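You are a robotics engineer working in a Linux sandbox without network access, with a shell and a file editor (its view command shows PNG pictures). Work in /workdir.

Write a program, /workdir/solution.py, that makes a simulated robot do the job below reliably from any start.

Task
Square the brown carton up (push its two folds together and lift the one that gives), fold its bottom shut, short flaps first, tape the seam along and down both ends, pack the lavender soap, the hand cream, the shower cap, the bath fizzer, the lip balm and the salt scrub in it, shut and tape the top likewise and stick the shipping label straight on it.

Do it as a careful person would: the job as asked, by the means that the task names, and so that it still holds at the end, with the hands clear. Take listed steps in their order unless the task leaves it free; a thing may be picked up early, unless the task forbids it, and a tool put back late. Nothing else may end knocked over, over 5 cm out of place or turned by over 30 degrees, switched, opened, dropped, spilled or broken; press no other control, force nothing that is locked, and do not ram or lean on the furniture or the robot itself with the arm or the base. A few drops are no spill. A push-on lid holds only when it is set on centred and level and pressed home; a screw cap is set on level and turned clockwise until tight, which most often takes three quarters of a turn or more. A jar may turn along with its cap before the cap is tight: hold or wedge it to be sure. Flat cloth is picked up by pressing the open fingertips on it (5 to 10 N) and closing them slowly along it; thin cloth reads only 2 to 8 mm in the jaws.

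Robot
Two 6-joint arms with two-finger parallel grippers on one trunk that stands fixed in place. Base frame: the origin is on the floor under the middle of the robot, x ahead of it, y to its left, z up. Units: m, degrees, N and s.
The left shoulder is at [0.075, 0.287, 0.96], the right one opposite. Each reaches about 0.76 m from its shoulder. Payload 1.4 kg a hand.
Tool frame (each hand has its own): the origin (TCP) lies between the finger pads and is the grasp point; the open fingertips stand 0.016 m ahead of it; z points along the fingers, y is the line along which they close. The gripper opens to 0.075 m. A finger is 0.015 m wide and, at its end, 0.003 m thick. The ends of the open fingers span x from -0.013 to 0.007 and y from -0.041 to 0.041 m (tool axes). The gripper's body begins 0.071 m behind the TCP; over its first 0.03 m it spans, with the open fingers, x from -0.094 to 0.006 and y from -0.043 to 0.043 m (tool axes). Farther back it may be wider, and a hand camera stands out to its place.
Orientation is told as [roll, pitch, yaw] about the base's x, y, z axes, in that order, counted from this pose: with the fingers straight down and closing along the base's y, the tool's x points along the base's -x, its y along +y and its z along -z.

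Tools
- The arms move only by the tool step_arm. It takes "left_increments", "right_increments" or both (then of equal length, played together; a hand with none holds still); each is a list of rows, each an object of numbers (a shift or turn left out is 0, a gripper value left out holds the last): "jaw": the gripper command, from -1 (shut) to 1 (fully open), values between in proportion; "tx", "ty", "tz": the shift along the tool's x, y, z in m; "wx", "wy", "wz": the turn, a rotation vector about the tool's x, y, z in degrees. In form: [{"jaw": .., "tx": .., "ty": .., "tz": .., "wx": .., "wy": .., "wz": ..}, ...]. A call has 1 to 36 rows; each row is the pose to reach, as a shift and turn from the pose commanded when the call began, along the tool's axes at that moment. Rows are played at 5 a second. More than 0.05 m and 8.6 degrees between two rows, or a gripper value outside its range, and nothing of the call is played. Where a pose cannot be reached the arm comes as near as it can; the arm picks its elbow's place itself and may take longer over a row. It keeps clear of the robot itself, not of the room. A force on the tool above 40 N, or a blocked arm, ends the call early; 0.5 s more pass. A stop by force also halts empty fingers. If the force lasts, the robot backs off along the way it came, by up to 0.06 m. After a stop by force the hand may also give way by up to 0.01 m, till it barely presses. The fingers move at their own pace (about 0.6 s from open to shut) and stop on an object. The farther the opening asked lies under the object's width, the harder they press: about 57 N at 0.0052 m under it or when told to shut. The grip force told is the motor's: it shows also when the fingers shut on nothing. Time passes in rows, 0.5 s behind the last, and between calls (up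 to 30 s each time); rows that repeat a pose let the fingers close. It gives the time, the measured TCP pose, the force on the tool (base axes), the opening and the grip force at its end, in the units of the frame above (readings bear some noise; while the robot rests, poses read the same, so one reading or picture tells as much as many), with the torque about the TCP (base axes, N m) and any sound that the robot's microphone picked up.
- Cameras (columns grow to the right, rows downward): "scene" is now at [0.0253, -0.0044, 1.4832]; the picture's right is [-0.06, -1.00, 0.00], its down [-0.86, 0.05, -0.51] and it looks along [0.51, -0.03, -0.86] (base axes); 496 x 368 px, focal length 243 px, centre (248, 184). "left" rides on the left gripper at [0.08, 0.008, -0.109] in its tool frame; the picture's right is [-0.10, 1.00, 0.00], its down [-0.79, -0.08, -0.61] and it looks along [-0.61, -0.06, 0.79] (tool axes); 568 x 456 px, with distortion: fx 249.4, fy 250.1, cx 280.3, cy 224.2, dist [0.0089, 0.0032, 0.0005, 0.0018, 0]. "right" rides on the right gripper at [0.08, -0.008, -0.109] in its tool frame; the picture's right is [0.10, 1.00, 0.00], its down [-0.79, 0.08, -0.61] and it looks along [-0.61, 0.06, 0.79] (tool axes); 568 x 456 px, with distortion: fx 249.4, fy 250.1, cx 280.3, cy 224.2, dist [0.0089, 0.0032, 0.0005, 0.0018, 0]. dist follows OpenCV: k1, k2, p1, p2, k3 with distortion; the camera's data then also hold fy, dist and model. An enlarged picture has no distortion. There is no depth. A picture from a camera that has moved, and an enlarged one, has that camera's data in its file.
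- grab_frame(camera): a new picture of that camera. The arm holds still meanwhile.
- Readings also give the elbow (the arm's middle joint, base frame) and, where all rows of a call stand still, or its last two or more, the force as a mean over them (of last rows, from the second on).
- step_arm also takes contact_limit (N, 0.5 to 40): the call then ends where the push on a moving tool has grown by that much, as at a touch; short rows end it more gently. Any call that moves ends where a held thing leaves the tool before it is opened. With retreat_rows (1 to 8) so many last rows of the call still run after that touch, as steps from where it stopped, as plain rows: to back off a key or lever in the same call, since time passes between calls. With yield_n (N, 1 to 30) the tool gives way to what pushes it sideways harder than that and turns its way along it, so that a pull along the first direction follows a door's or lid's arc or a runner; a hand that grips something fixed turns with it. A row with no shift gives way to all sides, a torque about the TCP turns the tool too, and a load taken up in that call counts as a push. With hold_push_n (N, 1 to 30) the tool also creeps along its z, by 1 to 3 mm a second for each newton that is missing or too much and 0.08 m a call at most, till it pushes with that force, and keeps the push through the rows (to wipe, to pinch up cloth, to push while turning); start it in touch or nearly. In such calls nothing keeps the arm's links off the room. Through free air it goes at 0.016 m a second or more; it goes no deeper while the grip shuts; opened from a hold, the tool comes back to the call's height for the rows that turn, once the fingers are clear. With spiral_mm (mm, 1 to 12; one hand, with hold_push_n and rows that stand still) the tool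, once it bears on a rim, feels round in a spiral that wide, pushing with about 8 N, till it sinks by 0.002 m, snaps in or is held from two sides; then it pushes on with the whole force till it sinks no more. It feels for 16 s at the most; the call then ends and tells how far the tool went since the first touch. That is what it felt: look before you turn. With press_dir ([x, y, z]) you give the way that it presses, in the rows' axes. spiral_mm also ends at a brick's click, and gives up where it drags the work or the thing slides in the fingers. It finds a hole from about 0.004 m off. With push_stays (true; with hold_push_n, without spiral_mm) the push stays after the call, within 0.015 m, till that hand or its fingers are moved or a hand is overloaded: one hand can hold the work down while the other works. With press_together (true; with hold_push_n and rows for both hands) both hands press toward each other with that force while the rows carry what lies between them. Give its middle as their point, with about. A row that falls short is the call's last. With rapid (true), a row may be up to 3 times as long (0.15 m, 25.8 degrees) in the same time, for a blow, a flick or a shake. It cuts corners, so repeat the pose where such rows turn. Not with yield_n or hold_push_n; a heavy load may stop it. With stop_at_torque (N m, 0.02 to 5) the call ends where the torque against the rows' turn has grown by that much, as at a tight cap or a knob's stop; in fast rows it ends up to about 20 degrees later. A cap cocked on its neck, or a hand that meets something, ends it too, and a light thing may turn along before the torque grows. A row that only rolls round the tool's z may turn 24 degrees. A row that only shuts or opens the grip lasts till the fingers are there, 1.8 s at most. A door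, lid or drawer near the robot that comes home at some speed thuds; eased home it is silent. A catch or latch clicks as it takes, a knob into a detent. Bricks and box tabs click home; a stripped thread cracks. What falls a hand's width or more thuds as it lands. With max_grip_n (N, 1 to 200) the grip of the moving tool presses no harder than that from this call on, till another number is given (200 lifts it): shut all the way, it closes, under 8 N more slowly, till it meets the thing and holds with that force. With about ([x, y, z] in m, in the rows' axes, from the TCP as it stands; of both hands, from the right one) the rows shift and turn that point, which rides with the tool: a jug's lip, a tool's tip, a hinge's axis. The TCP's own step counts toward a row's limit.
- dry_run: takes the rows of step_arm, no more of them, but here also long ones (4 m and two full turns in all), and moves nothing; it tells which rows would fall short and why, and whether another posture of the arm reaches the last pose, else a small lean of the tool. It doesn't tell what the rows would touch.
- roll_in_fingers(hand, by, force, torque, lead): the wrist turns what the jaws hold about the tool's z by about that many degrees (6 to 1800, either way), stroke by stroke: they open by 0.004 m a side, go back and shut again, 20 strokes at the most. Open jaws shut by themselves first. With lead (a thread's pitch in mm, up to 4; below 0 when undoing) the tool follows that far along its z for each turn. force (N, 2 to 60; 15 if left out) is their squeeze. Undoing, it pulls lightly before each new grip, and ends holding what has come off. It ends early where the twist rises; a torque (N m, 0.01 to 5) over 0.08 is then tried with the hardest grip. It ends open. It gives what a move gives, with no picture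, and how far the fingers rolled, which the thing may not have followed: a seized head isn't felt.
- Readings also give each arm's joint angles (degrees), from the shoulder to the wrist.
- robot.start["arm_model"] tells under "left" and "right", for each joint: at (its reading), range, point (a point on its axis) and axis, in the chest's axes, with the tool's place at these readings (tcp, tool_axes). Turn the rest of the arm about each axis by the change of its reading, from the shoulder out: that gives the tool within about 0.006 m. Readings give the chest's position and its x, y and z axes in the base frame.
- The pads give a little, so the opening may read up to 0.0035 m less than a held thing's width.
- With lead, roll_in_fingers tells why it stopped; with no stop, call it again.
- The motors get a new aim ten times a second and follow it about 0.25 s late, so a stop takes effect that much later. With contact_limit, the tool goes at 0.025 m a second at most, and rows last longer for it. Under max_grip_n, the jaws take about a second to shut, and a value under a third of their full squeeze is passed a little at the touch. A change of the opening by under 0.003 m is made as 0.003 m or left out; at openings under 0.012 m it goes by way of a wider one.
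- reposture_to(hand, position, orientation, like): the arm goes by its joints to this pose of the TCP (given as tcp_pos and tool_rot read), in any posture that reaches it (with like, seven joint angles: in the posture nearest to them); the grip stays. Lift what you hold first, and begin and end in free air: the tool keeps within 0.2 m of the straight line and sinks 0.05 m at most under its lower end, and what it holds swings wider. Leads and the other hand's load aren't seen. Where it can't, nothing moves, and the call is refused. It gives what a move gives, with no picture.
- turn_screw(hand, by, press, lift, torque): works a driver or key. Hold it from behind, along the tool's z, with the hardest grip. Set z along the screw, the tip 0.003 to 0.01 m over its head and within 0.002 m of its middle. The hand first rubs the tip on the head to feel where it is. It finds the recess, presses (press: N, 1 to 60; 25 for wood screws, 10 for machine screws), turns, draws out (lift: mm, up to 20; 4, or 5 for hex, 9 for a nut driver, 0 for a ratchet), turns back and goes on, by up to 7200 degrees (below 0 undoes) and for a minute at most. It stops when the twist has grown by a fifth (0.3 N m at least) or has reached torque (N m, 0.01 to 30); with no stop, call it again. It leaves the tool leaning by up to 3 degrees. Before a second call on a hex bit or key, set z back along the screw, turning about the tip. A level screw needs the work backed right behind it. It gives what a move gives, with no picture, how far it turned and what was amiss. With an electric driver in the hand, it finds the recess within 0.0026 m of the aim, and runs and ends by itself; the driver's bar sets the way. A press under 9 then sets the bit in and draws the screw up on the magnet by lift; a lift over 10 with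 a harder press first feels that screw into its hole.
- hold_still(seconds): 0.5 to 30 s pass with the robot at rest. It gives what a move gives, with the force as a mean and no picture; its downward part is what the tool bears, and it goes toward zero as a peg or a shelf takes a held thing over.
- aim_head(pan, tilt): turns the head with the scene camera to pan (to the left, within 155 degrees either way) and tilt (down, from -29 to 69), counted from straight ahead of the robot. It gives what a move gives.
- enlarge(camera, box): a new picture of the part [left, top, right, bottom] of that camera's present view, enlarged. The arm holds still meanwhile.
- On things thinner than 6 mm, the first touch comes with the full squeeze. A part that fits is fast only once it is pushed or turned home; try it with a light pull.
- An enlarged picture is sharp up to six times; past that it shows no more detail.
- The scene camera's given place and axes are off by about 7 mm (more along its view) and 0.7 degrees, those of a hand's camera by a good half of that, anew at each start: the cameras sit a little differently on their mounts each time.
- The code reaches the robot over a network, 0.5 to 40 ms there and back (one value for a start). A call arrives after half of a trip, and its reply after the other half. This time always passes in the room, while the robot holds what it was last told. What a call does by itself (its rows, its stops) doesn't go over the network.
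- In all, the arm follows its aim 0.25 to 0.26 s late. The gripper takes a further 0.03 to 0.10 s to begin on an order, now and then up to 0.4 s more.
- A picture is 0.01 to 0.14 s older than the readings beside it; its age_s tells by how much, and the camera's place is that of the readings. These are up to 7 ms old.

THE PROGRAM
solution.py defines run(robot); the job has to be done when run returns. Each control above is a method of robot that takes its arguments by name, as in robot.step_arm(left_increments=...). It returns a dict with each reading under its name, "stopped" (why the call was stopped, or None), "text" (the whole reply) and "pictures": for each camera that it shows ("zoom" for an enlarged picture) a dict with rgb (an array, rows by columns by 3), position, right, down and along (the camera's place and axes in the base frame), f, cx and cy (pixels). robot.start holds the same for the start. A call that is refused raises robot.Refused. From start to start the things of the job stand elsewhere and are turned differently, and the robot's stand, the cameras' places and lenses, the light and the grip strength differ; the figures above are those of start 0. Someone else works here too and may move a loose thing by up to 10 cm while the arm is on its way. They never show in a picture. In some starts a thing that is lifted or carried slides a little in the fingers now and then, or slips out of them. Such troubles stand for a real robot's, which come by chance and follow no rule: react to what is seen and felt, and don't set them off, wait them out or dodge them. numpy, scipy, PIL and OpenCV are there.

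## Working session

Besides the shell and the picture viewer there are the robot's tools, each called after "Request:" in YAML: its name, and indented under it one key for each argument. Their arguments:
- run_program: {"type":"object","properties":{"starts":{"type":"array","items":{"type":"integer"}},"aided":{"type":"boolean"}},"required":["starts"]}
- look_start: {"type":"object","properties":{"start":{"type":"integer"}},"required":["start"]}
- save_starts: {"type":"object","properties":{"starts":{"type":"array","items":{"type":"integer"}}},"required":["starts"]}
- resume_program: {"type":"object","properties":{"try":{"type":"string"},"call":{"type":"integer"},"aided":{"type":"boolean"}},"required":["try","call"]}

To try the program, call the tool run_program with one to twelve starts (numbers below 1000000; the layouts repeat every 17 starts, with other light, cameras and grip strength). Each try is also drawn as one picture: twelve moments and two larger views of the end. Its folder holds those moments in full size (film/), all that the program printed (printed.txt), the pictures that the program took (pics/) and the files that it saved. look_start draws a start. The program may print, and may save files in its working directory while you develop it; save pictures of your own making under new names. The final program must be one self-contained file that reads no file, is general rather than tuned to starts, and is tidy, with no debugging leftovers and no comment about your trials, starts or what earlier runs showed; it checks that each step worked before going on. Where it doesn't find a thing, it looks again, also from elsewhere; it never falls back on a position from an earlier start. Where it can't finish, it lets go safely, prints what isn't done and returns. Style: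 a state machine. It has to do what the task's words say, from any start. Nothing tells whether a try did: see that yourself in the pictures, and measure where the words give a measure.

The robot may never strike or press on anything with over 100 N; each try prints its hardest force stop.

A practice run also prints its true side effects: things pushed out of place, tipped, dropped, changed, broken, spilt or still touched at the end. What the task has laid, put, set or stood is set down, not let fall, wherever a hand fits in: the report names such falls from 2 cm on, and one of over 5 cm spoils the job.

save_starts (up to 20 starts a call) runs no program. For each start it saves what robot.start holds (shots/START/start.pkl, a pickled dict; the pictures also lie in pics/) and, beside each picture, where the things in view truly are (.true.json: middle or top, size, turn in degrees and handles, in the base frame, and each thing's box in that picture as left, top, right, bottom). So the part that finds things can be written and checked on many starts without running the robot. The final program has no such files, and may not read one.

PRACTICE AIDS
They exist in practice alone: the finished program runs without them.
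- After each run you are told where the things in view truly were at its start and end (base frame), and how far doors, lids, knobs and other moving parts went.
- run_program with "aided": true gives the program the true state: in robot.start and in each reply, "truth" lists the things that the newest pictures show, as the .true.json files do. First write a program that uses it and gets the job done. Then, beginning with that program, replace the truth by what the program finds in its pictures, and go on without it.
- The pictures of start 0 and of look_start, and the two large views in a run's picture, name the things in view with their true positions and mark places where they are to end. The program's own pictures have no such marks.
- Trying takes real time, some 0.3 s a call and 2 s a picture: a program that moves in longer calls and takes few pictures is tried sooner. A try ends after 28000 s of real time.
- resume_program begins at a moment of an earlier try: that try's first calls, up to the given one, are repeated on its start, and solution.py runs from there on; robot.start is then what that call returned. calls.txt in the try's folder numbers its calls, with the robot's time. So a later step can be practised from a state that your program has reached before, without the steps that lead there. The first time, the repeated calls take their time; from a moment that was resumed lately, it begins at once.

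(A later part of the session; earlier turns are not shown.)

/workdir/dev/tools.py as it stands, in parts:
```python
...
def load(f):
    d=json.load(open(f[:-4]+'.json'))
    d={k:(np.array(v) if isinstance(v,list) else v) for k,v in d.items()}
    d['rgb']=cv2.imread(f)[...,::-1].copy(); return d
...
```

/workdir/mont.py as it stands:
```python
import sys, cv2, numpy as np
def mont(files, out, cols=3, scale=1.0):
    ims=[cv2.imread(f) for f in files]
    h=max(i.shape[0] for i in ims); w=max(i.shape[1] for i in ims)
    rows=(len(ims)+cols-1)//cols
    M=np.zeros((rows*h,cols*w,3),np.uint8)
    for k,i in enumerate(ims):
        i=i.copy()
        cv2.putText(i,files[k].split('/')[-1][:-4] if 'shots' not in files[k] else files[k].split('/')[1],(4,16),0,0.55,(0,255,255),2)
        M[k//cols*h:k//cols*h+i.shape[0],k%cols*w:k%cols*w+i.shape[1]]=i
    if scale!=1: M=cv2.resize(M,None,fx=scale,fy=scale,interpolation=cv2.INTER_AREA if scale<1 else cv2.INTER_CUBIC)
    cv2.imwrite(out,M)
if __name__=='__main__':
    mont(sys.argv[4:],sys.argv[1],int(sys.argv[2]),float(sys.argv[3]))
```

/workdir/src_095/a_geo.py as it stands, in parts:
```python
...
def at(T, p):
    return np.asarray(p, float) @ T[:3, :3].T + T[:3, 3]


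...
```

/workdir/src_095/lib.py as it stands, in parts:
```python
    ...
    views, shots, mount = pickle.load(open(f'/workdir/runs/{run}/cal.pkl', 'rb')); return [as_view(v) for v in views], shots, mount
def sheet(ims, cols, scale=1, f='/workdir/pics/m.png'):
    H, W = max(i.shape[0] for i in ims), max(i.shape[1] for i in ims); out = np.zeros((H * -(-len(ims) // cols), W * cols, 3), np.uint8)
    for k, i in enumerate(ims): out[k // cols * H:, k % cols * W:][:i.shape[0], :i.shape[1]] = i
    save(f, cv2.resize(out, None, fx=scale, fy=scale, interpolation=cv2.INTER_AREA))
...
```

View /workdir/runs/096_start83/film.png

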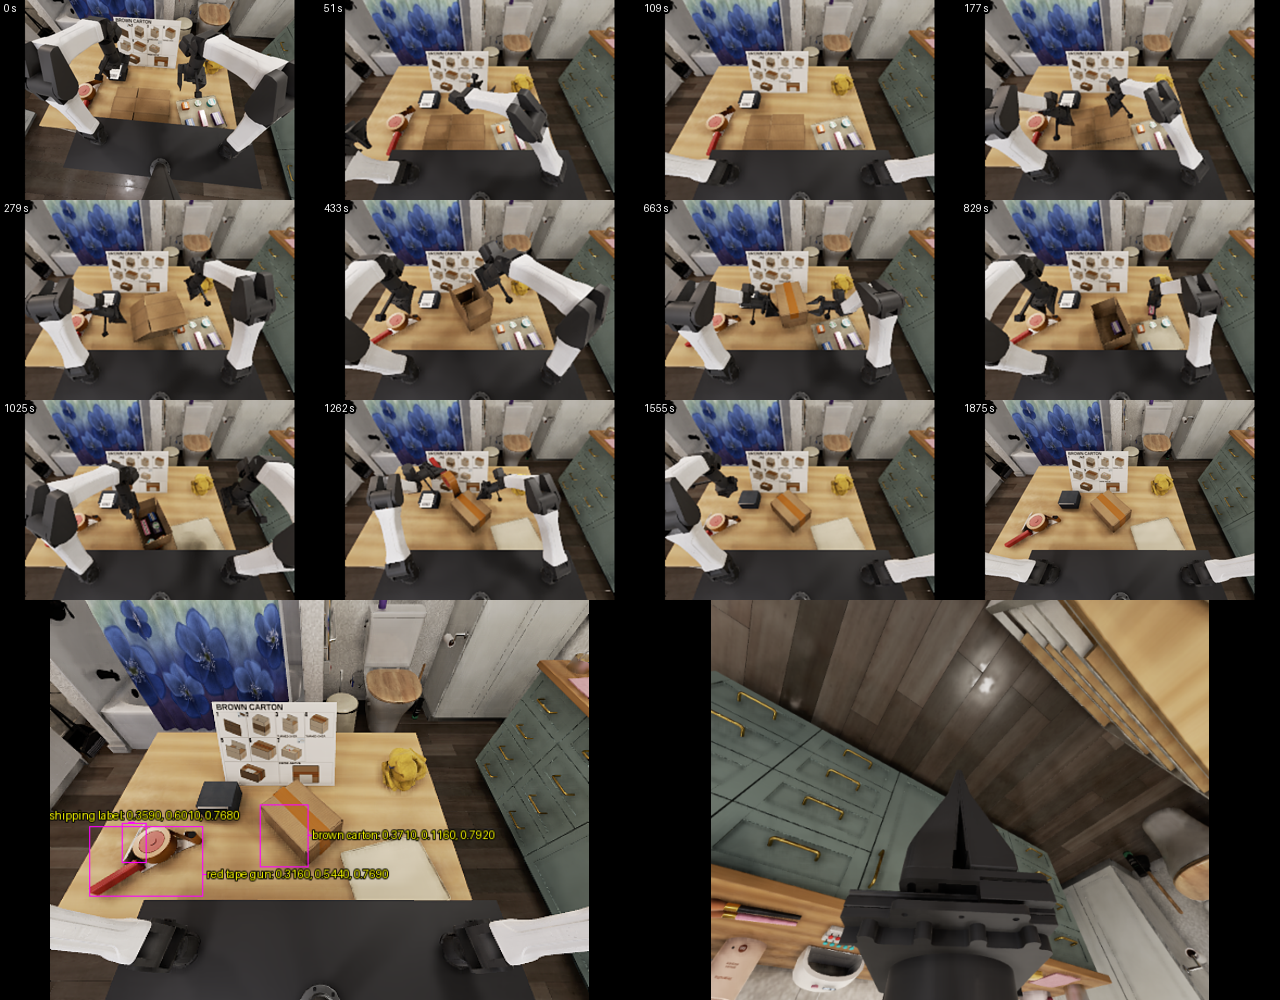

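```bash
cd /workdir; cat src/n_label.py; awk '$2>1285 && $2<1345' runs/096_start83/calls.txt | cut -c1-260 | head -70; head -3 runs/096_start83/calls.txt
```

```text
# --------------------------------------------------------------- labelling

LABEL = V(0.057, 0.038)    # half its length and width; its frame has x from the free end to the end on the feeder
BITE = 0.016               # how much of it the fingers hold
ON_FEEDER, ON_CARTON = pose(0.076 * Z), pose([0, 0.034, RIM + CARD])


def find_label(g, F, reach):
    """The frame of the label where it lies level within a reach of the frame F, or None."""
    shape, view = Shape([Solid((*-LABEL, 0), (*LABEL, 0.001), step=0.004).above(0.0005)], 0.07), g.eyes.head(F[:3, 3], 0.12)
    x = shape.search([view], np.r_[spot_of(F), F[2, 3] - TABLE], reach, [0.002], tries=6)
    L, rim = shape.frames(x[None])[0, 0], shape.solids[0].points
    inside, outside = (view.colour(at(L, rim * size)).min(1) for size in (0.88, 1.15))
    log('   label', brief(np.r_[x[:3], 1000 * x[3]]), 'near', brief(spot_of(F)), V(*shape.rate([view], x)[1:]).round(2), np.percentile(inside / outside, 35).round(2), truths({t['name']: t for t in g.fresh}).get('label feeder'))  # dev
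    return L if shape.rate([view], x)[1] > 0.5 and np.percentile(inside / outside, 35) > 1.3 else None


def label_grip(g):
    """Axes for the left tool, in the label's frame, with one finger over it and one under it, that suit the feeder and the carton."""
    keys = [(pitch, swing) for pitch in (36, 42) for swing in range(0, 33, 4)]
    grips = [axes([cos(pitch), 0, -sin(pitch)], y=Z) @ spin(1, -swing) for pitch, swing in keys]
    best = choose(g, 'left', [peeling_way(g, R) + [shifted(T, 0.015 * Z) for T in laying_way(g, R)] for R in grips], width=0.028,
                  cost=V(*[(pitch - 36) / 60 + swing / 250 for pitch, swing in keys]), but=g.feeder)
    log('   label grip', keys[best])  # dev
    return grips[best]


def peeling_way(g, R):
    """To the label's free end, up with it till it lies along the fingers, and away."""
    steps = (-0.04, -0.002), (0, -0.002), (0.003, 0.011), (-0.005, 0.014), (-0.02, 0.03), (-0.05, 0.06), (-0.08, 0.1)
    return [g.feeder.frame @ ON_FEEDER @ tip([BITE - LABEL[0] + x, 0, z], R) for x, z in steps]


def peel_label(g, R):
    """Pinches the label's free end and draws it off the feeder."""
    g.travel('left', peeling_way(g, R)[0], width=0.028)
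    g.confirm(g.feeder, 'left', 0.015)
    way = peeling_way(g, R)
    g.settle('left')
    g.follow({'left': [blend(way[0], way[1], 0.6), way[1]]}, v=0.05)
    g.show('at label', ['left'], F=g.feeder.frame)  # dev
    g.move({'left': way[2]}, v=0.03)
    g.show('raised', ['left'], F=g.feeder.frame); g.snap(tip_of(way[1]), 4)  # dev
    g.grip('left', 0, rows=5)
    g.show('label', ['left'], F=g.feeder.frame); g.snap(tip_of(way[1]), 4)  # dev
    hanging = [TIP + V(reach * cos(40), side, -reach * sin(40)) @ R for reach in (0.05, 0.09) for side in (-0.028, 0.028)]
    g.load['left'], g.feeder.shape = Load(np.c_[hanging, np.full(4, 0.01)]), BARE_FEEDER
    g.move({'left': way[3:]}, v=0.05)
    g.snap(tip_of(way[-1]), 3)  # dev


def laying_way(g, R):
    """Down to where the label's far end meets the carton, round that end till it lies, and away."""
    free = 2 * LABEL[0] - BITE + 0.002
    steps = [(LABEL[0] - np.sqrt(free ** 2 - min(z, 0.068) ** 2), z) for z in (0.108, 0.088, 0.068, 0.05, 0.03, 0.015, 0.009)]
    return [g.carton.frame @ ON_CARTON @ tip([x, 0, z], R) for x, z in steps + [(-0.07, 0.011), (-0.095, 0.05)]]


def lay_label(g, R):
    """Sets the label's far end on the carton beside the seam, lays the rest down from there, and draws the fingers off."""
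    way = laying_way(g, R)
    P = g.carton.frame @ ON_CARTON  # dev
    g.travel('left', way[0])
    g.still_there(g.carton)
    g.follow({'left': way[1:3]}, v=0.05)
    g.settle('left')
    g.snap(P[:3, 3], 3)  # dev
    g.follow({'left': way[3:7]}, v=0.04)
    g.show('laid', ['left'], F=P); g.snap(P[:3, 3], 3)  # dev
    g.load['left'] = EMPTY
    g.grip('left', 0.008)
    g.move({'left': way[7:]}, v=0.04)
    g.snap(P[:3, 3], 3)  # dev


def rub_label(g, L):
    """While the right hand holds the carton, two fingertips of the left one wipe the label L down, from its far end."""
    P, paths = flat(*spot_of(L), TABLE + RIM + CARD), {}
    options = [[P @ tip([x, 0, 0], spin(2, way) @ leaning(0, pitch)) for x in (0.045, 0.015, -0.015, -0.05)]
               for way in (0, -20, -40) for pitch in (20, 30, 40)]
    for width in (0.016, 0.05):
        paths[width] = options[choose(g, 'left', options, width=width, cost=np.repeat([0, 0.1, 0.3], 3))]
    T = holding_pose(g, [], swept('left', paths[0.016] + paths[0.05], hand_balls(0.05)), 1 + POSTURES[:, 2, 2])
    g.travel('right', shifted(T, 0.03 * Z), width=0)
    g.still_there(g.carton)
    hold_down(g, T)
    for width, path in paths.items():
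        g.travel('left', shifted(path[0], 0.025 * Z), width=width)
        g.follow({'left': shifted(path[0], 0.006 * Z)}, v=0.05)
        g.push['left'] = -7 * Z
        g.follow({'left': path[:1] + path}, v=0.04, most=4)
        g.show('rubbed', F=P)  # dev
        lift_off(g, 'left', 0.03)
    lift_off(g, 'right')


936 1285.4 s step_arm
937 1286.7 s step_arm
938 1288.2 s step_arm
939 1289.8 s step_arm
940 1293.9 s step_arm
941 1294.6 s step_arm
942 1294.6 s enlarge
943 1295.0 s enlarge
944 1296.0 s enlarge
945 1299.6 s step_arm
946 1299.6 s grab_frame
947 1302.5 s step_arm
948 1302.5 s grab_frame
949 1304.0 s step_arm
950 1304.9 s step_arm
951 1306.1 s step_arm
952 1306.9 s step_arm
953 1308.7 s step_arm
954 1311.5 s step_arm
955 1312.2 s reposture_to
956 1317.2 s step_arm
957 1317.9 s reposture_to
958 1317.9 s enlarge
959 1318.3 s enlarge
960 1319.0 s enlarge
961 1319.7 s enlarge
962 1322.9 s step_arm
963 1322.9 s grab_frame
964 1325.7 s step_arm
965 1326.9 s enlarge
966 1331.7 s step_arm
967 1331.7 s grab_frame
968 1335.8 s step_arm
969 1337.5 s enlarge
1 1.2 s aim_head
2 1.2 s grab_frame
3 4.3 s step_arm
```

```bash
cd /workdir; cat dev/pics.py; ls runs/096_start83/pics | wc -l; ls runs/096_start83/pics | grep png | sort -n | awk '{printf "%s ", $0}' | cut -c1-6000 | tr ' ' '\n' | tail -150 | head -90 | tr '\n' ' '; awk '$2>1170 && $2<1320 && $4!="step_arm"' runs/096_start83/calls.txt | tr '\n' ';'
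```

```text
import sys,glob,re
def pics_of(run):
    calls=[l.split() for l in open(f'/workdir/runs/{run}/calls.txt') if l[0].isdigit()]
    ns=[int(c[0]) for c in calls if c[3] in('enlarge','grab_frame')]
    return ns
if __name__=='__main__':
    run=sys.argv[1]
    calls=[l.split() for l in open(f'/workdir/runs/{run}/calls.txt') if l[0].isdigit()]
    z=[int(c[0]) for c in calls if c[3]=='enlarge']
    fs=sorted(glob.glob(f'/workdir/runs/{run}/pics/*zoom.png'),key=lambda f:int(f.split('/')[-1].split('_')[0]))
    m=dict(zip(z[::-1],fs[::-1]))
    print(' '.join(m[int(a)] for a in sys.argv[2:]))
684
1036_zoom.png 1037_zoom.png 1039_left.png 1041_zoom.png 1043_left.png 1045_zoom.png 1047_right.png 1049_zoom.png 1050_zoom.png 1051_zoom.png 1052_zoom.png 1053_zoom.png 1054_zoom.png 1057_left.png 1058_zoom.png 1062_zoom.png 1063_zoom.png 1064_zoom.png 1065_zoom.png 1067_left.png 1069_zoom.png 1071_left.png 1073_zoom.png 1075_right.png 1077_zoom.png 1078_zoom.png 1079_zoom.png 1080_zoom.png 1081_zoom.png 1083_left.png 1085_zoom.png 1087_left.png 1089_zoom.png 1092_right.png 1094_zoom.png 1095_zoom.png 1096_zoom.png 1097_zoom.png 1098_zoom.png 1099_zoom.png 1101_left.png 1102_zoom.png 1106_zoom.png 1107_zoom.png 1108_zoom.png 1109_zoom.png 1111_left.png 1113_zoom.png 1115_left.png 1117_zoom.png 1119_right.png 1121_zoom.png 1122_zoom.png 1123_zoom.png 1124_zoom.png 1125_zoom.png 1127_left.png 1129_zoom.png 1132_left.png 1134_zoom.png 1136_right.png 1138_zoom.png 1139_zoom.png 1140_zoom.png 1141_zoom.png 1142_zoom.png 1143_zoom.png 1145_left.png 1146_zoom.png 1150_zoom.png 1151_zoom.png 1152_zoom.png 1153_zoom.png 1155_left.png 1157_zoom.png 1159_left.png 1161_zoom.png 1163_right.png 1165_zoom.png 1166_zoom.png 1167_zoom.png 1168_zoom.png 1169_zoom.png 1172_left.png 1174_zoom.png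 1176_left.png 1178_zoom.png 1180_right.png 1182_zoom.png 1183_zoom.png 860 1175.0 s enlarge;862 1181.3 s enlarge;867 1186.7 s enlarge;880 1206.3 s enlarge;882 1211.4 s grab_frame;886 1215.7 s grab_frame;891 1227.4 s grab_frame;942 1294.6 s enlarge;943 1295.0 s enlarge;944 1296.0 s enlarge;946 1299.6 s grab_frame;948 1302.5 s grab_frame;955 1312.2 s reposture_to;957 1317.9 s reposture_to;958 1317.9 s enlarge;959 1318.3 s enlarge;960 1319.0 s enlarge;961 1319.7 s enlarge;
```

```bash
cd /workdir; P=runs/096_start83/pics; ls $P | grep png | sort -n | awk -F_ '$1>855 && $1<972' | tr '\n' ' '; python3 mont.py pics/m.png 3 0.85 $P/942_zoom.png $P/944_zoom.png $P/946_left.png $P/948_left.png $P/958_zoom.png $P/960_zoom.png
```

```text
868_zoom.png 871_zoom.png 898_zoom.png 900_zoom.png 917_zoom.png 919_zoom.png 924_zoom.png 938_zoom.png 940_left.png 944_left.png 949_left.png [ WARN:0@0.026] global loadsave.cpp:275 findDecoder imread_('runs/096_start83/pics/942_zoom.png'): can't open/read file: check file path/integrity
[ WARN:0@0.026] global loadsave.cpp:275 findDecoder imread_('runs/096_start83/pics/944_zoom.png'): can't open/read file: check file path/integrity
[ WARN:0@0.026] global loadsave.cpp:275 findDecoder imread_('runs/096_start83/pics/946_left.png'): can't open/read file: check file path/integrity
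[ WARN:0@0.026] global loadsave.cpp:275 findDecoder imread_('runs/096_start83/pics/948_left.png'): can't open/read file: check file path/integrity
[ WARN:0@0.026] global loadsave.cpp:275 findDecoder imread_('runs/096_start83/pics/958_zoom.png'): can't open/read file: check file path/integrity
[ WARN:0@0.026] global loadsave.cpp:275 findDecoder imread_('runs/096_start83/pics/960_zoom.png'): can't open/read file: check file path/integrity
Traceback (most recent call last):
  File "/workdir/mont.py", line 14, in <module>
    mont(sys.argv[4:],sys.argv[1],int(sys.argv[2]),float(sys.argv[3]))
    ~~~~^^^^^^^^^^^^^^^^^^^^^^^^^^^^^^^^^^^^^^^^^^^^^^^^^^^^^^^^^^^^^^
  File "/workdir/mont.py", line 4, in mont
    h=max(i.shape[0] for i in ims); w=max(i.shape[1] for i in ims)
  File "/workdir/mont.py", line 4, in <genexpr>
    h=max(i.shape[0] for i in ims); w=max(i.shape[1] for i in ims)
          ^^^^^^^
AttributeError: 'NoneType' object has no attribute 'shape'
```

```bash
cd /workdir; cat > dev/at.py <<'EOF'
"""python3 dev/at.py RUN t0 t1 [cols scale] -> pics/m.png with all the pictures between two robot times"""
import sys,glob,cv2,numpy as np
run=sys.argv[1]; t0,t1=map(float,sys.argv[2:4]); cols=int(sys.argv[4]) if len(sys.argv)>4 else 3; sc=float(sys.argv[5]) if len(sys.argv)>5 else .8
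calls=[l.split() for l in open(f'/workdir/runs/{run}/calls.txt') if l[0].isdigit()]
cs=[c for c in calls if c[3] in('enlarge','grab_frame')]
fs=sorted(glob.glob(f'/workdir/runs/{run}/pics/*.png'),key=lambda f:int(f.split('/')[-1].split('_')[0]))
print(len(cs),len(fs))
ims=[]
for c,f in zip(cs[::-1],fs[::-1]):
    if t0<=float(c[1])<=t1:
        im=cv2.resize(cv2.imread(f),(int(496*sc),int(380*sc))); cv2.putText(im,f'{c[0]} {c[1]} {c[3][:4]} {f.split("/")[-1][:-4]}',(3,14),0,.45,(0,255,255),1); ims.insert(0,im)
ims+=[ims[0]*0]*(-len(ims)%cols)
cv2.imwrite('/workdir/pics/m.png',np.vstack([np.hstack(ims[k:k+cols]) for k in range(0,len(ims),cols)])); print(len(ims))
EOF
python3 dev/at.py 096_start83 1180 1320 4 0.8
```

```text
339 342
16
```

View /workdir/pics/m.png

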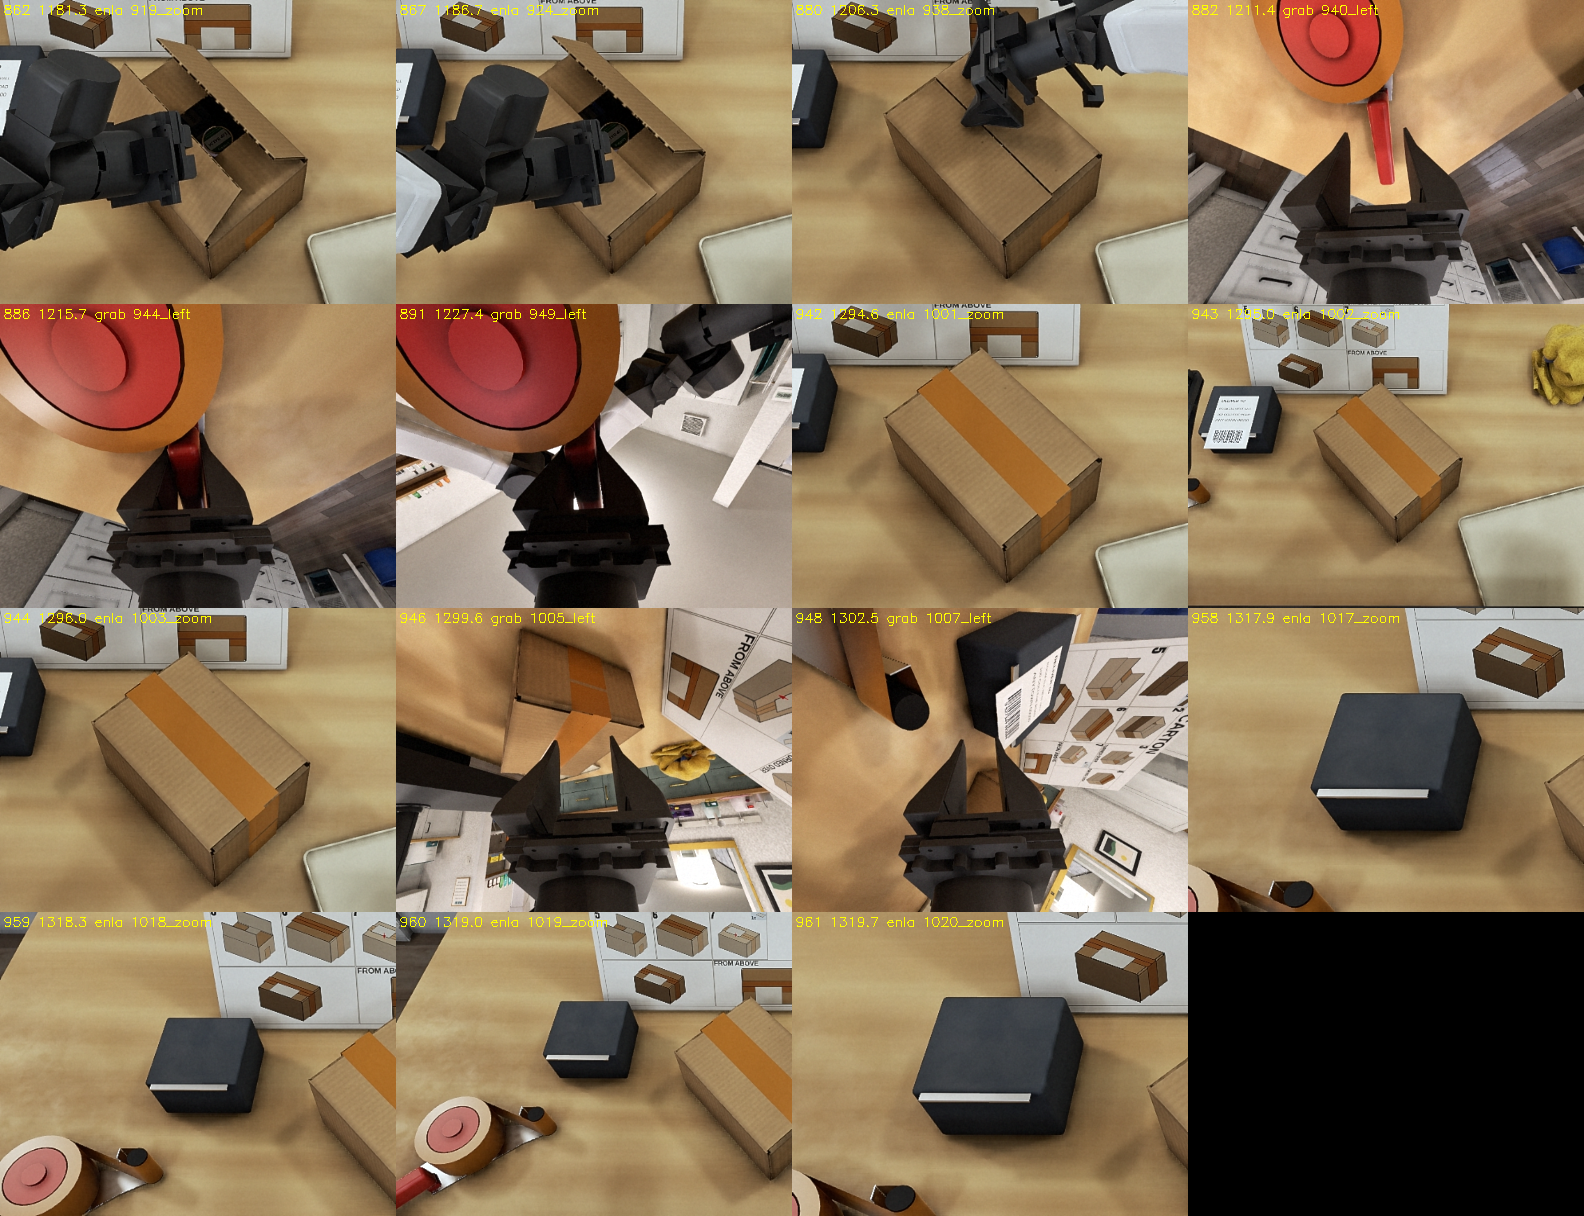

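```bash
cd /workdir; grep -n "FEEDER" src/g_shapes.py; for r in runs/09[01]_*; do echo $r; grep -A12 "== peel" $r/log.txt | grep -E "label grip|see label feeder|at label|raised|\] label" | cut -c1-120; grep "see label feeder" $r/log.txt | sed -n 2p; done 2>/dev/null | head -130
```

```text
42:FEEDER = Shape([Solid((-0.023, -0.059, 0), (0.082, 0.059, 0.074)),
44:BARE_FEEDER = Shape(FEEDER.solids[:1], 0.08)
runs/090_start26
   label grip (36, 12)
      [816] see label feeder: 539 271 -8 r0.67 n154 
      [817] see label feeder: 540 268 -8 r0.64 n364 (94) (179) 
[822] at label l [-40  -1  75] e[ 1 -1  1] 0d F[ 2  0 -1] w28
[823] raised l [-39   0  85] e[-1  0 -2] 0d F[-1  0  2] w28
[825] label l [-37   1  89] e[1 1 2] 0d F[-1  0 -2] w0
      [49] see label feeder: 541 268 -8 r0.89 n203 
runs/090_start27
   label grip (36, 12)
      [884] see label feeder: 597 255 -3 r0.62 n155 
      [885] see label feeder: 600 249 -4 r0.59 n342 (67) (150) 
[889] at label l [-41   0  75] e[0 0 1] 1d F[ 2  0 -2] w28
[890] raised l [-39   0  84] e[-1  0 -3] 0d F[1 1 2] w28
[892] label l [-37   1  87] e[1 1 0] 0d F[-1  0  1] w0
      [49] see label feeder: 600 249 -4 r0.88 n205 
runs/090_start28
   label grip (36, 12)
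      [919] see label feeder: 586 223 -10 r0.74 n163 
[924] at label l [-40   0  76] e[1 0 2] 0d F[ 1  0 -1] w28
[925] raised l [-39   0  82] e[-1  0 -5] 0d F[0 1 2] w28
[927] label l [-36  -1  88] e[ 2 -1  1] 1d F[ 9  0 -5] w0
      [49] see label feeder: 588 221 -9 r0.89 n204 
runs/090_start32
      [49] see label feeder: 487 353 -0 r0.84 n203 
runs/091_start24
   label grip (36, 16)
      [884] see label feeder: 645 270 -2 r0.67 n145 
      [885] see label feeder: 648 264 -3 r0.61 n323 (61) (150) 
[890] at label l [-41   2  75] e[0 2 1] 1d F[ 2  0 -2] w28
[891] raised l [-39   0  82] e[-1  0 -5] 1d F[ 1 -2  2] w28
[893] label l [-35   0  91] e[3 0 4] 1d F[ 0  0 -2] w0
      [49] see label feeder: 649 264 -3 r0.89 n205 
runs/091_start29
   label grip (36, 4)
      [859] see label feeder: 638 334 -9 r0.83 n160 
[862] at label l [-40   0  74] e[1 0 0] 0d F[3 0 0] w28
[863] raised l [-39   0  81] e[-1  0 -6] 0d F[1 0 1] w28
[865] label l [-35   2  92] e[3 2 5] 1d F[ 4  1 -4] w0
      [49] see label feeder: 638 332 -9 r0.88 n184 
runs/091_start35
   label grip (36, 12)
      [847] see label feeder: 638 309 -5 r0.59 n151 
      [848] see label feeder: 640 303 -6 r0.55 n339 (50) (137) 
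[852] at label l [-41   0  75] e[0 0 1] 1d F[ 4  1 -2] w28
[853] raised l [-39  -1  83] e[-1 -1 -4] 1d F[2 0 2] w28
[855] label l [-37   0  92] e[1 0 5] 1d F[0 1 0] w0
      [49] see label feeder: 641 303 -6 r0.87 n204 
runs/091_start37
   label grip (36, 8)
      [987] see label feeder: 538 335 8 r0.66 n162 
      [988] see label feeder: 540 332 8 r0.56 n311 (92) (127) 
[992] at label l [-41   1  75] e[0 1 1] 0d F[ 2  0 -1] w28
[993] raised l [-39   1  84] e[-1  1 -3] 0d F[0 1 2] w28
[995] label l [-36   1  88] e[2 1 1] 0d F[0 1 0] w0
      [49] see label feeder: 541 332 8 r0.89 n205 
runs/091_start38
   label grip (36, 28)
      [904] see label feeder: 533 189 10 r0.72 n129 
[907] at label l [-41   1  75] e[0 1 1] 0d F[ 2 -1  0] w28
[908] raised l [-38   0  84] e[ 0  0 -3] 0d F[-1  1  3] w28
[910] label l [-35   0  89] e[3 0 2] 1d F[1 0 0] w0
      [49] see label feeder: 536 189 9 r0.91 n205 
runs/091_start39
   label grip (36, 16)
      [878] see label feeder: 630 312 13 r0.62 n140 
      [879] see label feeder: 633 307 12 r0.55 n262 (70) (104) 
[883] at label l [-41   0  73] e[ 0  0 -1] 0d F[ 1 -1  0] w28
[884] raised l [-39   0  84] e[-1  0 -3] 0d F[0 1 2] w28
[886] label l [-36   0  88] e[2 0 1] 1d F[0 0 0] w0
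      [49] see label feeder: 634 307 12 r0.90 n205 
runs/091_start40
      [49] see label feeder: 639 227 21 r0.93 n189 
runs/091_start42
   label grip (36, 12)
      [843] see label feeder: 604 299 -3 r0.76 n152 
[846] at label l [-41   1  72] e[ 0  1 -2] 0d F[ 2  0 -1] w28
[847] raised l [-39   2  83] e[-1  2 -4] 0d F[0 1 1] w28
[849] label l [-36   3  88] e[2 3 1] 1d F[-1  1  0] w0
      [49] see label feeder: 604 296 -3 r0.88 n204 
runs/091_start47
   label grip (36, 4)
      [862] see label feeder: 588 370 -3 r0.87 n154 
[865] at label l [-40   0  76] e[1 0 2] 0d F[ 3  0 -1] w28
[866] raised l [-39  -1  84] e[-1 -1 -3] 0d F[0 0 3] w28
[868] label l [-37   0  88] e[1 0 1] 1d F[-1  0  0] w0
      [49] see label feeder: 587 370 -4 r0.88 n203 
runs/091_start48
   label grip (36, 8)
      [856] see label feeder: 627 356 -5 r0.53 n158 
      [857] see label feeder: 632 350 -4 r0.56 n332 (42) (136) 
[859] at label l [-41   0  75] e[0 0 1] 0d F[ 2 -1  0] w28
[860] raised l [-38   0  83] e[ 0  0 -4] 0d F[0 0 1] w28
[862] label l [-36   1  87] e[2 1 0] 0d F[-3 -1  1] w0
      [49] see label feeder: 632 350 -4 r0.85 n203 
runs/091_start49
   label grip (42, 12)
      [902] see label feeder: 490 353 1 r0.78 n151 
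[905] at label l [-40   0  74] e[1 0 0] 1d F[ 2 -1 -2] w28
[906] raised l [-39   0  84] e[-1  0 -3] 1d F[1 0 2] w28
[908] label l [-35   1  90] e[3 1 3] 1d F[ 5  2 -5] w0
      [49] see label feeder: 487 354 -0 r0.81 n203 
runs/091_start50
   label grip (36, 12)
      [847] see label feeder: 640 273 5 r0.69 n142 
      [848] see label feeder: 638 269 4 r0.54 n267 (78) (103) 
[851] at label l [-39   1  73] e[ 2  1 -1] 0d F[ 2 -1 -2] w28
[852] raised l [-39   0  81] e[-1  0 -6] 1d F[1 0 1] w28
[854] label l [-35  -1  92] e[ 3 -1  5] 1d F[ 2  0 -3] w0
      [49] see label feeder: 639 268 5 r0.83 n205 
```

```bash
cd /workdir; cat > /tmp/p.py <<'EOF'
import glob,cv2,numpy as np,json
ims=[]
for run,t in (('096_start83',1302.5),('096_start64',None),('096_start56',None),('096_start53',None)):
    fs=sorted(glob.glob(f'/workdir/runs/{run}/pics/*left.png'),key=lambda f:int(f.split('/')[-1].split('_')[0]))
    calls=[l.split() for l in open(f'/workdir/runs/{run}/calls.txt') if l[0].isdigit()]
    cs=[c for c in calls if c[3] in('enlarge','grab_frame')]
    al=sorted(glob.glob(f'/workdir/runs/{run}/pics/*.png'),key=lambda f:int(f.split('/')[-1].split('_')[0]))
    tp=float([l for l in open(f'/workdir/runs/{run}/printed.txt') if 'peeling' in l][0].split()[0])
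    f=[f for c,f in list(zip(cs[::-1],al[::-1]))[::-1] if float(c[1])>tp+.6 and f.endswith('left.png')][0]
    print(f, json.load(open(f[:-4]+'.json')))
    ims.append(cv2.resize(cv2.imread(f)[:330,100:480],None,fx=2,fy=2))
cv2.imwrite('/workdir/pics/m.png',np.vstack([np.hstack(ims[:2]),np.hstack(ims[2:])]))
EOF
python3 /tmp/p.py
```

```text
/workdir/runs/096_start83/pics/1007_left.png {'position': [0.333, 0.4643, 0.8858], 'right': [0.6178, -0.076, 0.7827], 'down': [-0.6413, -0.6247, 0.4455], 'along': [0.4551, -0.7772, -0.4346], 'f': 249.4, 'cx': 280.3, 'cy': 224.2, 'fy': 250.1, 'dist': [0.0089, 0.0032, 0.0005, 0.0018, 0], 'model': 'radial', 'age_s': 0.037}
/workdir/runs/096_start64/pics/862_left.png {'position': [0.4157, 0.4669, 0.8941], 'right': [0.5452, -0.1377, 0.827], 'down': [-0.6376, -0.7086, 0.3024], 'along': [0.5443, -0.6921, -0.4741], 'f': 249.4, 'cx': 280.3, 'cy': 224.2, 'fy': 250.1, 'dist': [0.0089, 0.0032, 0.0005, 0.0018, 0], 'model': 'radial', 'age_s': 0.039}
/workdir/runs/096_start56/pics/887_left.png {'position': [0.4591, 0.3753, 0.8797], 'right': [0.582, 0.016, 0.8131], 'down': [-0.516, -0.7655, 0.3844], 'along': [0.6285, -0.6432, -0.4372], 'f': 249.4, 'cx': 280.3, 'cy': 224.2, 'fy': 250.1, 'dist': [0.0089, 0.0032, 0.0005, 0.0018, 0], 'model': 'radial', 'age_s': 0.045}
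/workdir/runs/096_start53/pics/919_left.png {'position': [0.4174, 0.5254, 0.8992], 'right': [0.5417, -0.1568, 0.8258], 'down': [-0.6417, -0.7118, 0.2857], 'along': [0.543, -0.6846, -0.4862], 'f': 249.4, 'cx': 280.3, 'cy': 224.2, 'fy': 250.1, 'dist': [0.0089, 0.0032, 0.0005, 0.0018, 0], 'model': 'radial', 'age_s': 0.038}
```

View /workdir/pics/m.png

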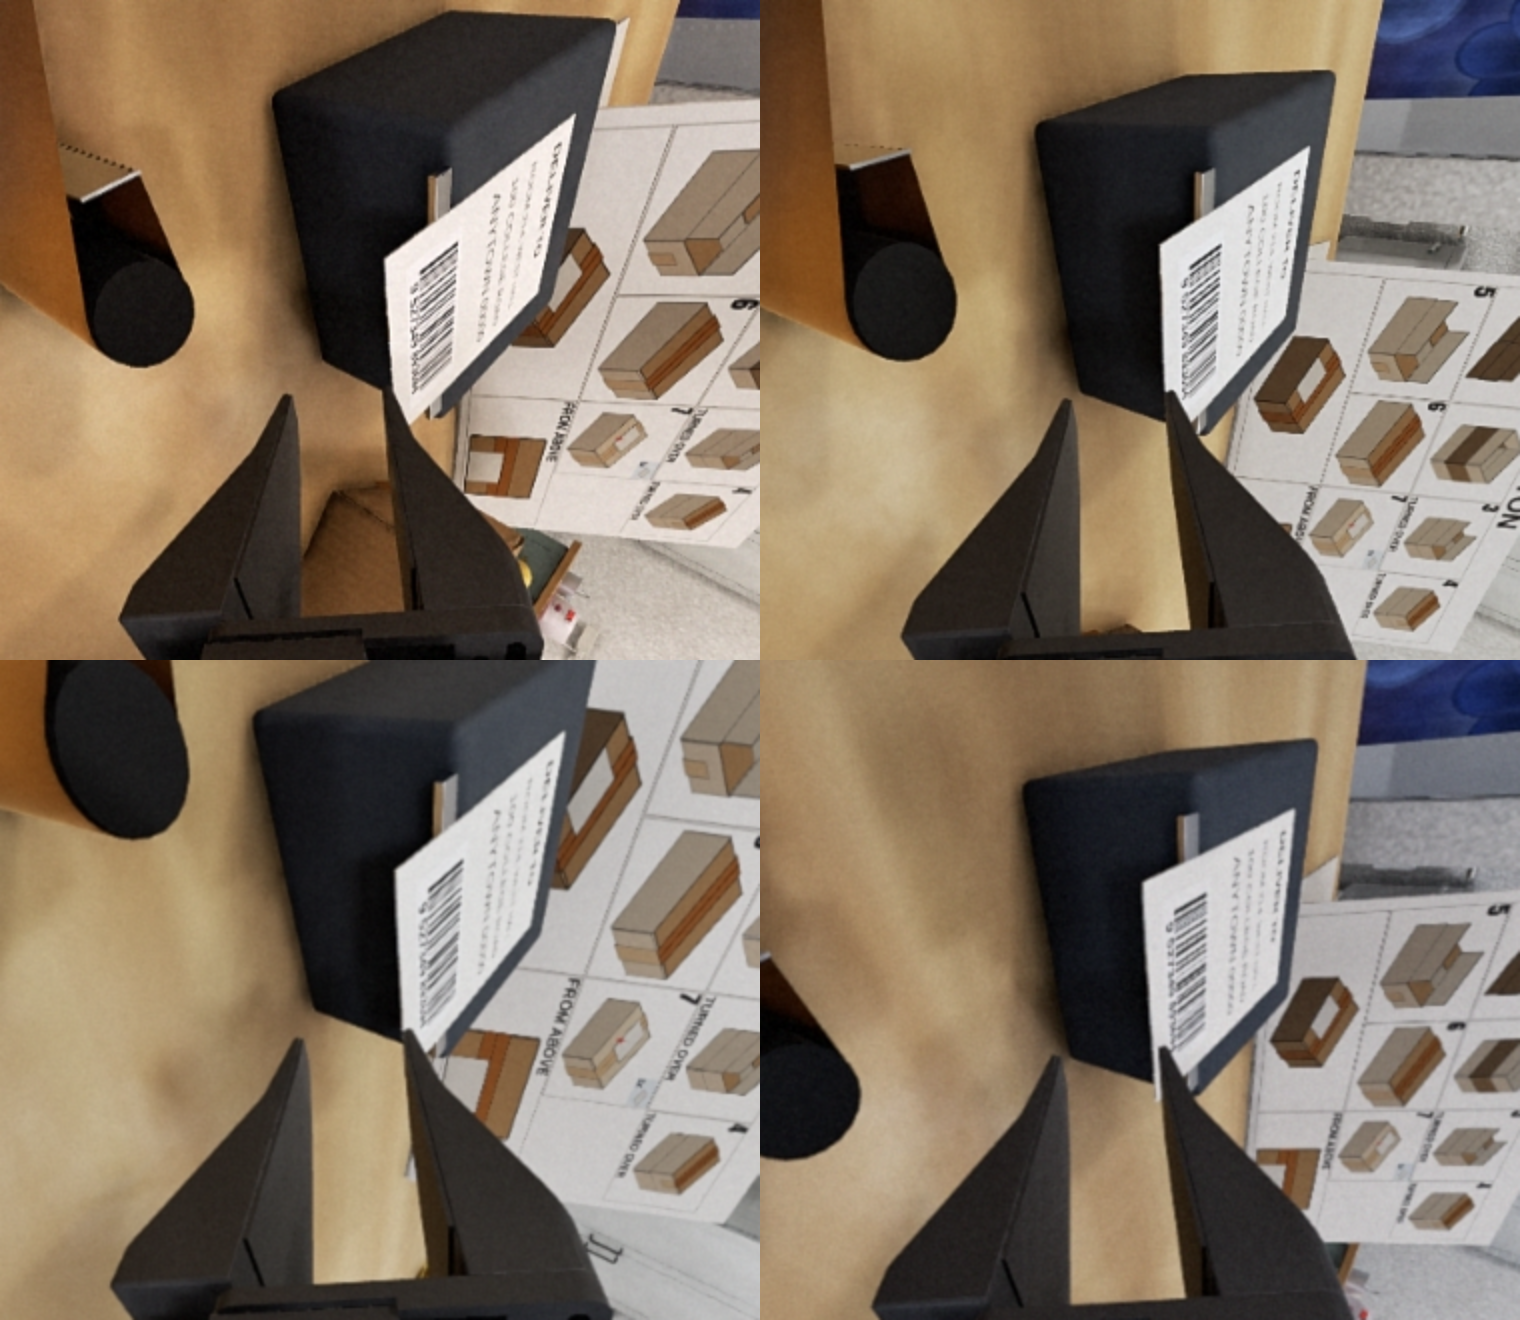

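```bash
cd /workdir; sed -n 36,50p src/g_shapes.py; grep -n "def hand_balls" -A22 src/*.py | cut -c1-170; grep -n "def tip" -A6 src/a_geo.py src/b_plan.py | cut -c1-170; cat src/e_eyes.py | sed -n 1,110p
```

```text
             Solid((-0.1415, 0.0215, -0.026), (-0.0655, 0.0975, 0.026), True, 0.006),
             HANDLE, Solid((-0.0115, -0.0115, -0.025), (0.0115, 0.0115, 0.025), True, 0.006)]
SIDE_PLATE = Plate([(0.002, 0.005), (-0.075, 0.074), (-0.178, 0.072), (-0.178, 0.017), (-0.003, -0.002)], -GUN_HALF, -0.026)
GUN = Shape(GUN_PARTS, 0.2, (355, 0.28), base=pose(GUN_HALF * Z - ROLL))
TAPE_ROLL = Shape(GUN_PARTS[:2], 0.06, (355, 0.28), base=pose(GUN_HALF * Z - ROLL))
GUN_OVER = Shape(GUN_PARTS + [SIDE_PLATE], 0.2, base=pose(GUN_HALF * Z, spin(0, 180)) @ pose(-ROLL))
FEEDER = Shape([Solid((-0.023, -0.059, 0), (0.082, 0.059, 0.074)),
                Solid((-0.0575, -0.0385, 0.075), (0.057, 0.0385, 0.0765), step=0.006)], 0.08)
BARE_FEEDER = Shape(FEEDER.solids[:1], 0.08)
TRAY = Shape([Solid((-0.11, -0.135, 0), (0.11, 0.135, 0.01))], 0.15)
TRAY_FLOOR = 0.004
LEAFLET = Shape([Solid((0, -0.21, 0), (0.002, 0.21, 0.297), step=0.012, frame=pose(R=spin(1, 30)))], 0.2)



src/b_plan.py:9:def hand_balls(width, skip=0):
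src/b_plan.py-10-    """Balls (x, y, z, radius in the tool frame) that stand for a gripper; of each finger so many rows are skipped, from its tip."""
src/b_plan.py-11-    finger = ((0.0145, -0.008, 0.0015), (0.003, -0.014, 0.003), (-0.01, -0.022, 0.0045), (-0.03, -0.048, 0.0075),
src/b_plan.py-12-              (-0.045, -0.074, 0.01), (-0.06, -0.1, 0.012))
src/b_plan.py-13-    out = [(x, s * (width / 2 + r), z, r) for s in (-1, 1) for z, back, r in finger[skip:]
src/b_plan.py-14-           for x in np.linspace(back + r, 0.006 - r, 2 + int(-back / 0.03))]
src/b_plan.py-15-    out += [(x, y, -0.081, 0.011) for x in np.linspace(-0.084, -0.004, 4) for y in (-0.033, 0, 0.033)]
src/b_plan.py-16-    out += [(-0.044, 0, z, 0.036) for z in (-0.115, -0.14)]
src/b_plan.py-17-    return np.array(out + [(0.088, 0, -0.12, 0.02)] + [(x, 0, -0.13, 0.01) for x in (0.005, 0.03, 0.055)])
src/b_plan.py-18-
src/b_plan.py-19-
src/b_plan.py-20-def balls(h, Q, hand):
src/b_plan.py-21-    """Centres (postures x balls x 3) and radii of the balls that stand for an arm."""
src/b_plan.py-22-    (shoulder, elbow, wrist, flange), R = links(h, np.atleast_2d(Q))
src/b_plan.py-23-    root = elbow + R[1] @ V(0.05, 0, 0.06)
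src/b_plan.py-24-    arm = [shoulder + (elbow - shoulder) * k for k in (0.5, 0.75, 1)] + [root + (wrist - root) * k for k in np.linspace(0, 1, 6)]
src/b_plan.py-25-    arm += [flange + R[2] @ (Z * z) for z in (0, 0.04, 0.07)]
src/b_plan.py-26-    tool = flange[:, None] + (hand[:, :3] + TOOL) @ R[3].transpose(0, 2, 1)
src/b_plan.py-27-    return np.concatenate([np.stack(arm, 1), tool], 1), np.r_[0.05, 0.05, 0.06, [0.04] * 5, 0.047, [0.04] * 3, hand[:, 3]]
src/b_plan.py-28-
src/b_plan.py-29-
src/b_plan.py-30-def swept(h, poses, hand):
src/b_plan.py-31-    """The balls of an arm at all of the tool's poses."""
src/a_geo.py:158:def tip(p, R, side=0.0):
src/a_geo.py-159-    """The tool pose that has its fingertips, or the one at tool y = side, at p."""
src/a_geo.py-160-    return pose(np.asarray(p, float) - R @ (TIP + Y * side), R)
src/a_geo.py-161-
src/a_geo.py-162-
src/a_geo.py:163:def tip_of(T, side=0.0):
src/a_geo.py-164-    return at(T, TIP + Y * side)
src/a_geo.py-165-
src/a_geo.py-166-
src/a_geo.py-167-def links(h, Q):
src/a_geo.py-168-    """For postures Q: the places of the joints from the shoulder out, and the axes of the link behind each."""
src/a_geo.py-169-    s = SIDE[h]
# ------------------------------------------------------------------- sight

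class View:
    """A picture freed of distortion, the camera's pose, and the balls that stand for the arms in it."""

    def __init__(self, picture, T, arms):
        self.T, self.eye, self.arms = T, T[:3, 3], arms
        self.f, self.c = V(picture['f'], picture.get('fy', picture['f'])), V(picture['cx'], picture['cy']) - 0.5
        self.rgb, self.nearest, self.tints = np.ascontiguousarray(picture['rgb'], np.uint8), None, {}
        if 'dist' in picture:
            K = np.array([[self.f[0], 0, self.c[0]], [0, self.f[1], self.c[1]], [0, 0, 1]])
            maps = cv2.initUndistortRectifyMap(K, V(*picture['dist']), None, K, self.rgb.shape[1::-1], cv2.CV_32FC1)
            self.rgb = cv2.remap(self.rgb, *maps, cv2.INTER_CUBIC, borderMode=cv2.BORDER_REPLICATE)

    def pixel(self, P):
        d = (P - self.eye) @ self.T[:3, :3]
        return d[..., :2] / np.maximum(d[..., 2:], 0.01) * self.f + self.c

    def ray(self, uv):
        return np.c_[(uv - self.c) / self.f, np.ones(len(uv))] @ self.T[:3, :3].T

    def shows(self, P, margin=0.007):
        """Which points lie in the picture and not behind an arm."""
        (O, r), d, uv = self.arms, P - self.eye, self.pixel(P)
        far, apart = np.linalg.norm(d, axis=1, keepdims=True), np.linalg.norm(O - self.eye, axis=1)
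        t = d / far @ (O - self.eye).T
        behind = (apart ** 2 - t * t < (r + margin) ** 2) & (t > 0) & (t < far + r) & (apart > r + 0.03)
        return ~behind.any(1) & np.all((uv > 3) & (uv < V(*self.rgb.shape[1::-1]) - 4), 1)

    def edges(self):
        """For twelve directions, at twice the picture's size: the distance to the nearest edge that runs so, in eighths of a pixel."""
        if self.nearest is None:
            fine = cv2.resize(np.log(self.rgb.astype(np.float32) + 25), None, fx=2, fy=2, interpolation=cv2.INTER_CUBIC)
            fine = cv2.GaussianBlur(fine, (0, 0), 1.5)
            dx, dy = (cv2.Sobel(fine, -1, *d) / 4 for d in ((1, 0), (0, 1)))
            a, b = (cv2.GaussianBlur(m.mean(2), (0, 0), 1) for m in (dx * dx - dy * dy, 2 * dx * dy))
            steep, across = np.hypot(a, b) ** 0.5, np.arctan2(b, a) / 2
            least = max(0.011, 2.2 * np.median(steep))
            slopes = [(steep * f(across) * 2e4).astype(np.int16) for f in (np.cos, np.sin)]
            edge = cv2.Canny(*slopes, least * 2e4, least * 3.5e4, L2gradient=True) > 0
            runs = [edge & (np.abs(wrap(np.degrees(across) + 90 - 15 * k, 180)) < 16) for k in range(12)]
            maps = [cv2.distanceTransform(1 - run.astype(np.uint8), cv2.DIST_L2, 5) for run in runs]
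            self.nearest = np.minimum(np.array(maps) * 4, 255).astype(np.uint8)
        return self.nearest

    def match(self, P, along, blur):
        """How well points on edges that run along given directions agree with the picture; blur is in metres."""
        nearest, uv = self.edges(), self.pixel(P)
        d = self.pixel(P + 0.002 * along) - uv
        k = np.rint(np.arctan2(d[..., 1], d[..., 0]) * 12 / np.pi).astype(int)
        u, v = (np.clip((uv[..., i] * 2 + 1).astype(int), 0, nearest.shape[2 - i] - 1) for i in (0, 1))
        width = max(1.2, blur * self.f[0] / np.linalg.norm(P.reshape(-1, 3)[::17].mean(0) - self.eye))
        bell = np.exp(-0.5 * (np.arange(256) / 8 / min(width, 14)) ** 2)
        return bell[nearest[k % 12, v, u]] - 0.4 * bell[nearest[(k + 6) % 12, v, u]]

    def tinted(self, P, paint, blur):
        """How much the picture has of a paint (hue, least saturation) round the points."""
        key = paint, max(1, round(blur * self.f[0] / np.linalg.norm(P.reshape(-1, 3)[0] - self.eye)))
        if key not in self.tints:
            hue, saturation, light = cv2.cvtColor(self.rgb.astype(np.float32), cv2.COLOR_RGB2HSV).transpose(2, 0, 1)
            tint = np.clip((saturation - paint[1]) / 0.1, 0, 1) * np.exp(-(wrap(hue - paint[0]) / 24) ** 4) * (light > 35)
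            self.tints[key] = cv2.GaussianBlur(tint, (0, 0), key[1])
        u, v = np.moveaxis(np.clip(self.pixel(P) + 0.5, 0, V(*self.rgb.shape[1::-1]) - 1).astype(int), -1, 0)
        return self.tints[key][v, u]

    def colour(self, P):
        u, v = np.clip(self.pixel(P) + 0.5, 0, V(*self.rgb.shape[1::-1]) - 1).astype(int).T
        return cv2.blur(self.rgb, (5, 5))[v, u] + 1.0

    def features(self):
        keys, signs = cv2.SIFT_create(1500, contrastThreshold=0.02).detectAndCompute(cv2.cvtColor(self.rgb, cv2.COLOR_RGB2GRAY), None)
        uv = np.array([k.pt for k in keys]) - 0.25
        ok = self.shows(self.eye + 3 * self.ray(uv), 0.012)
        return (uv[ok] - self.c) / self.f, np.sqrt(signs[ok] / signs[ok].sum(1, keepdims=True))


def given_pose(picture):
    R = np.column_stack([picture['right'], picture['down'], picture['along']])
    return pose(picture['position'], Rotation.from_matrix(R).as_matrix())


def nudge(v):
    return pose(v[:3], Rotation.from_rotvec(v[3:]).as_matrix())


def differ(A, B):
    """Shifts and turns from the poses B to the poses A."""
    return np.c_[A[:, :3, 3] - B[:, :3, 3], rotvec(A[:, :3, :3] @ B[:, :3, :3].transpose(0, 2, 1))].ravel()


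def find_tracks(found, P, slack):
    """Spots that show in three pictures or more: for each sighting its picture, its spot and its direction.

    The camera poses P may be off by the slack (radians)."""
    rays = [np.c_[xy, np.ones(len(xy))] @ T[:3, :3].T for (xy, _), T in zip(found, P)]
    rays = [(u / np.linalg.norm(u, axis=1, keepdims=True)).astype(np.float32) for u in rays]
    first, pairs = np.cumsum([0] + [len(u) for u in rays]), []
    for i, j in zip(*np.triu_indices(len(P), 1)):
        base = (P[j, :3, 3] - P[i, :3, 3]).astype(np.float32)
        if base.any():
            across = np.cross(base, rays[i])
            off = np.abs(across / np.linalg.norm(across, axis=1, keepdims=True) @ rays[j].T)
            possible = (off < slack) & (rays[j] @ base < (rays[i] @ base)[:, None] + slack * np.linalg.norm(base))
        else:
            possible = rays[i] @ rays[j].T > np.cos(0.004)
        alike = found[i][1] @ found[j][1].T * possible
        a, b = np.arange(len(alike)), alike.argmax(1)
        best, mutual = alike[a, b], alike.argmax(0)[b] == a
        alike[a, b] = 0
        ok = np.flatnonzero(mutual & (1 - best < 0.55 * (1 - np.maximum(alike.max(1), 0.84))))
```

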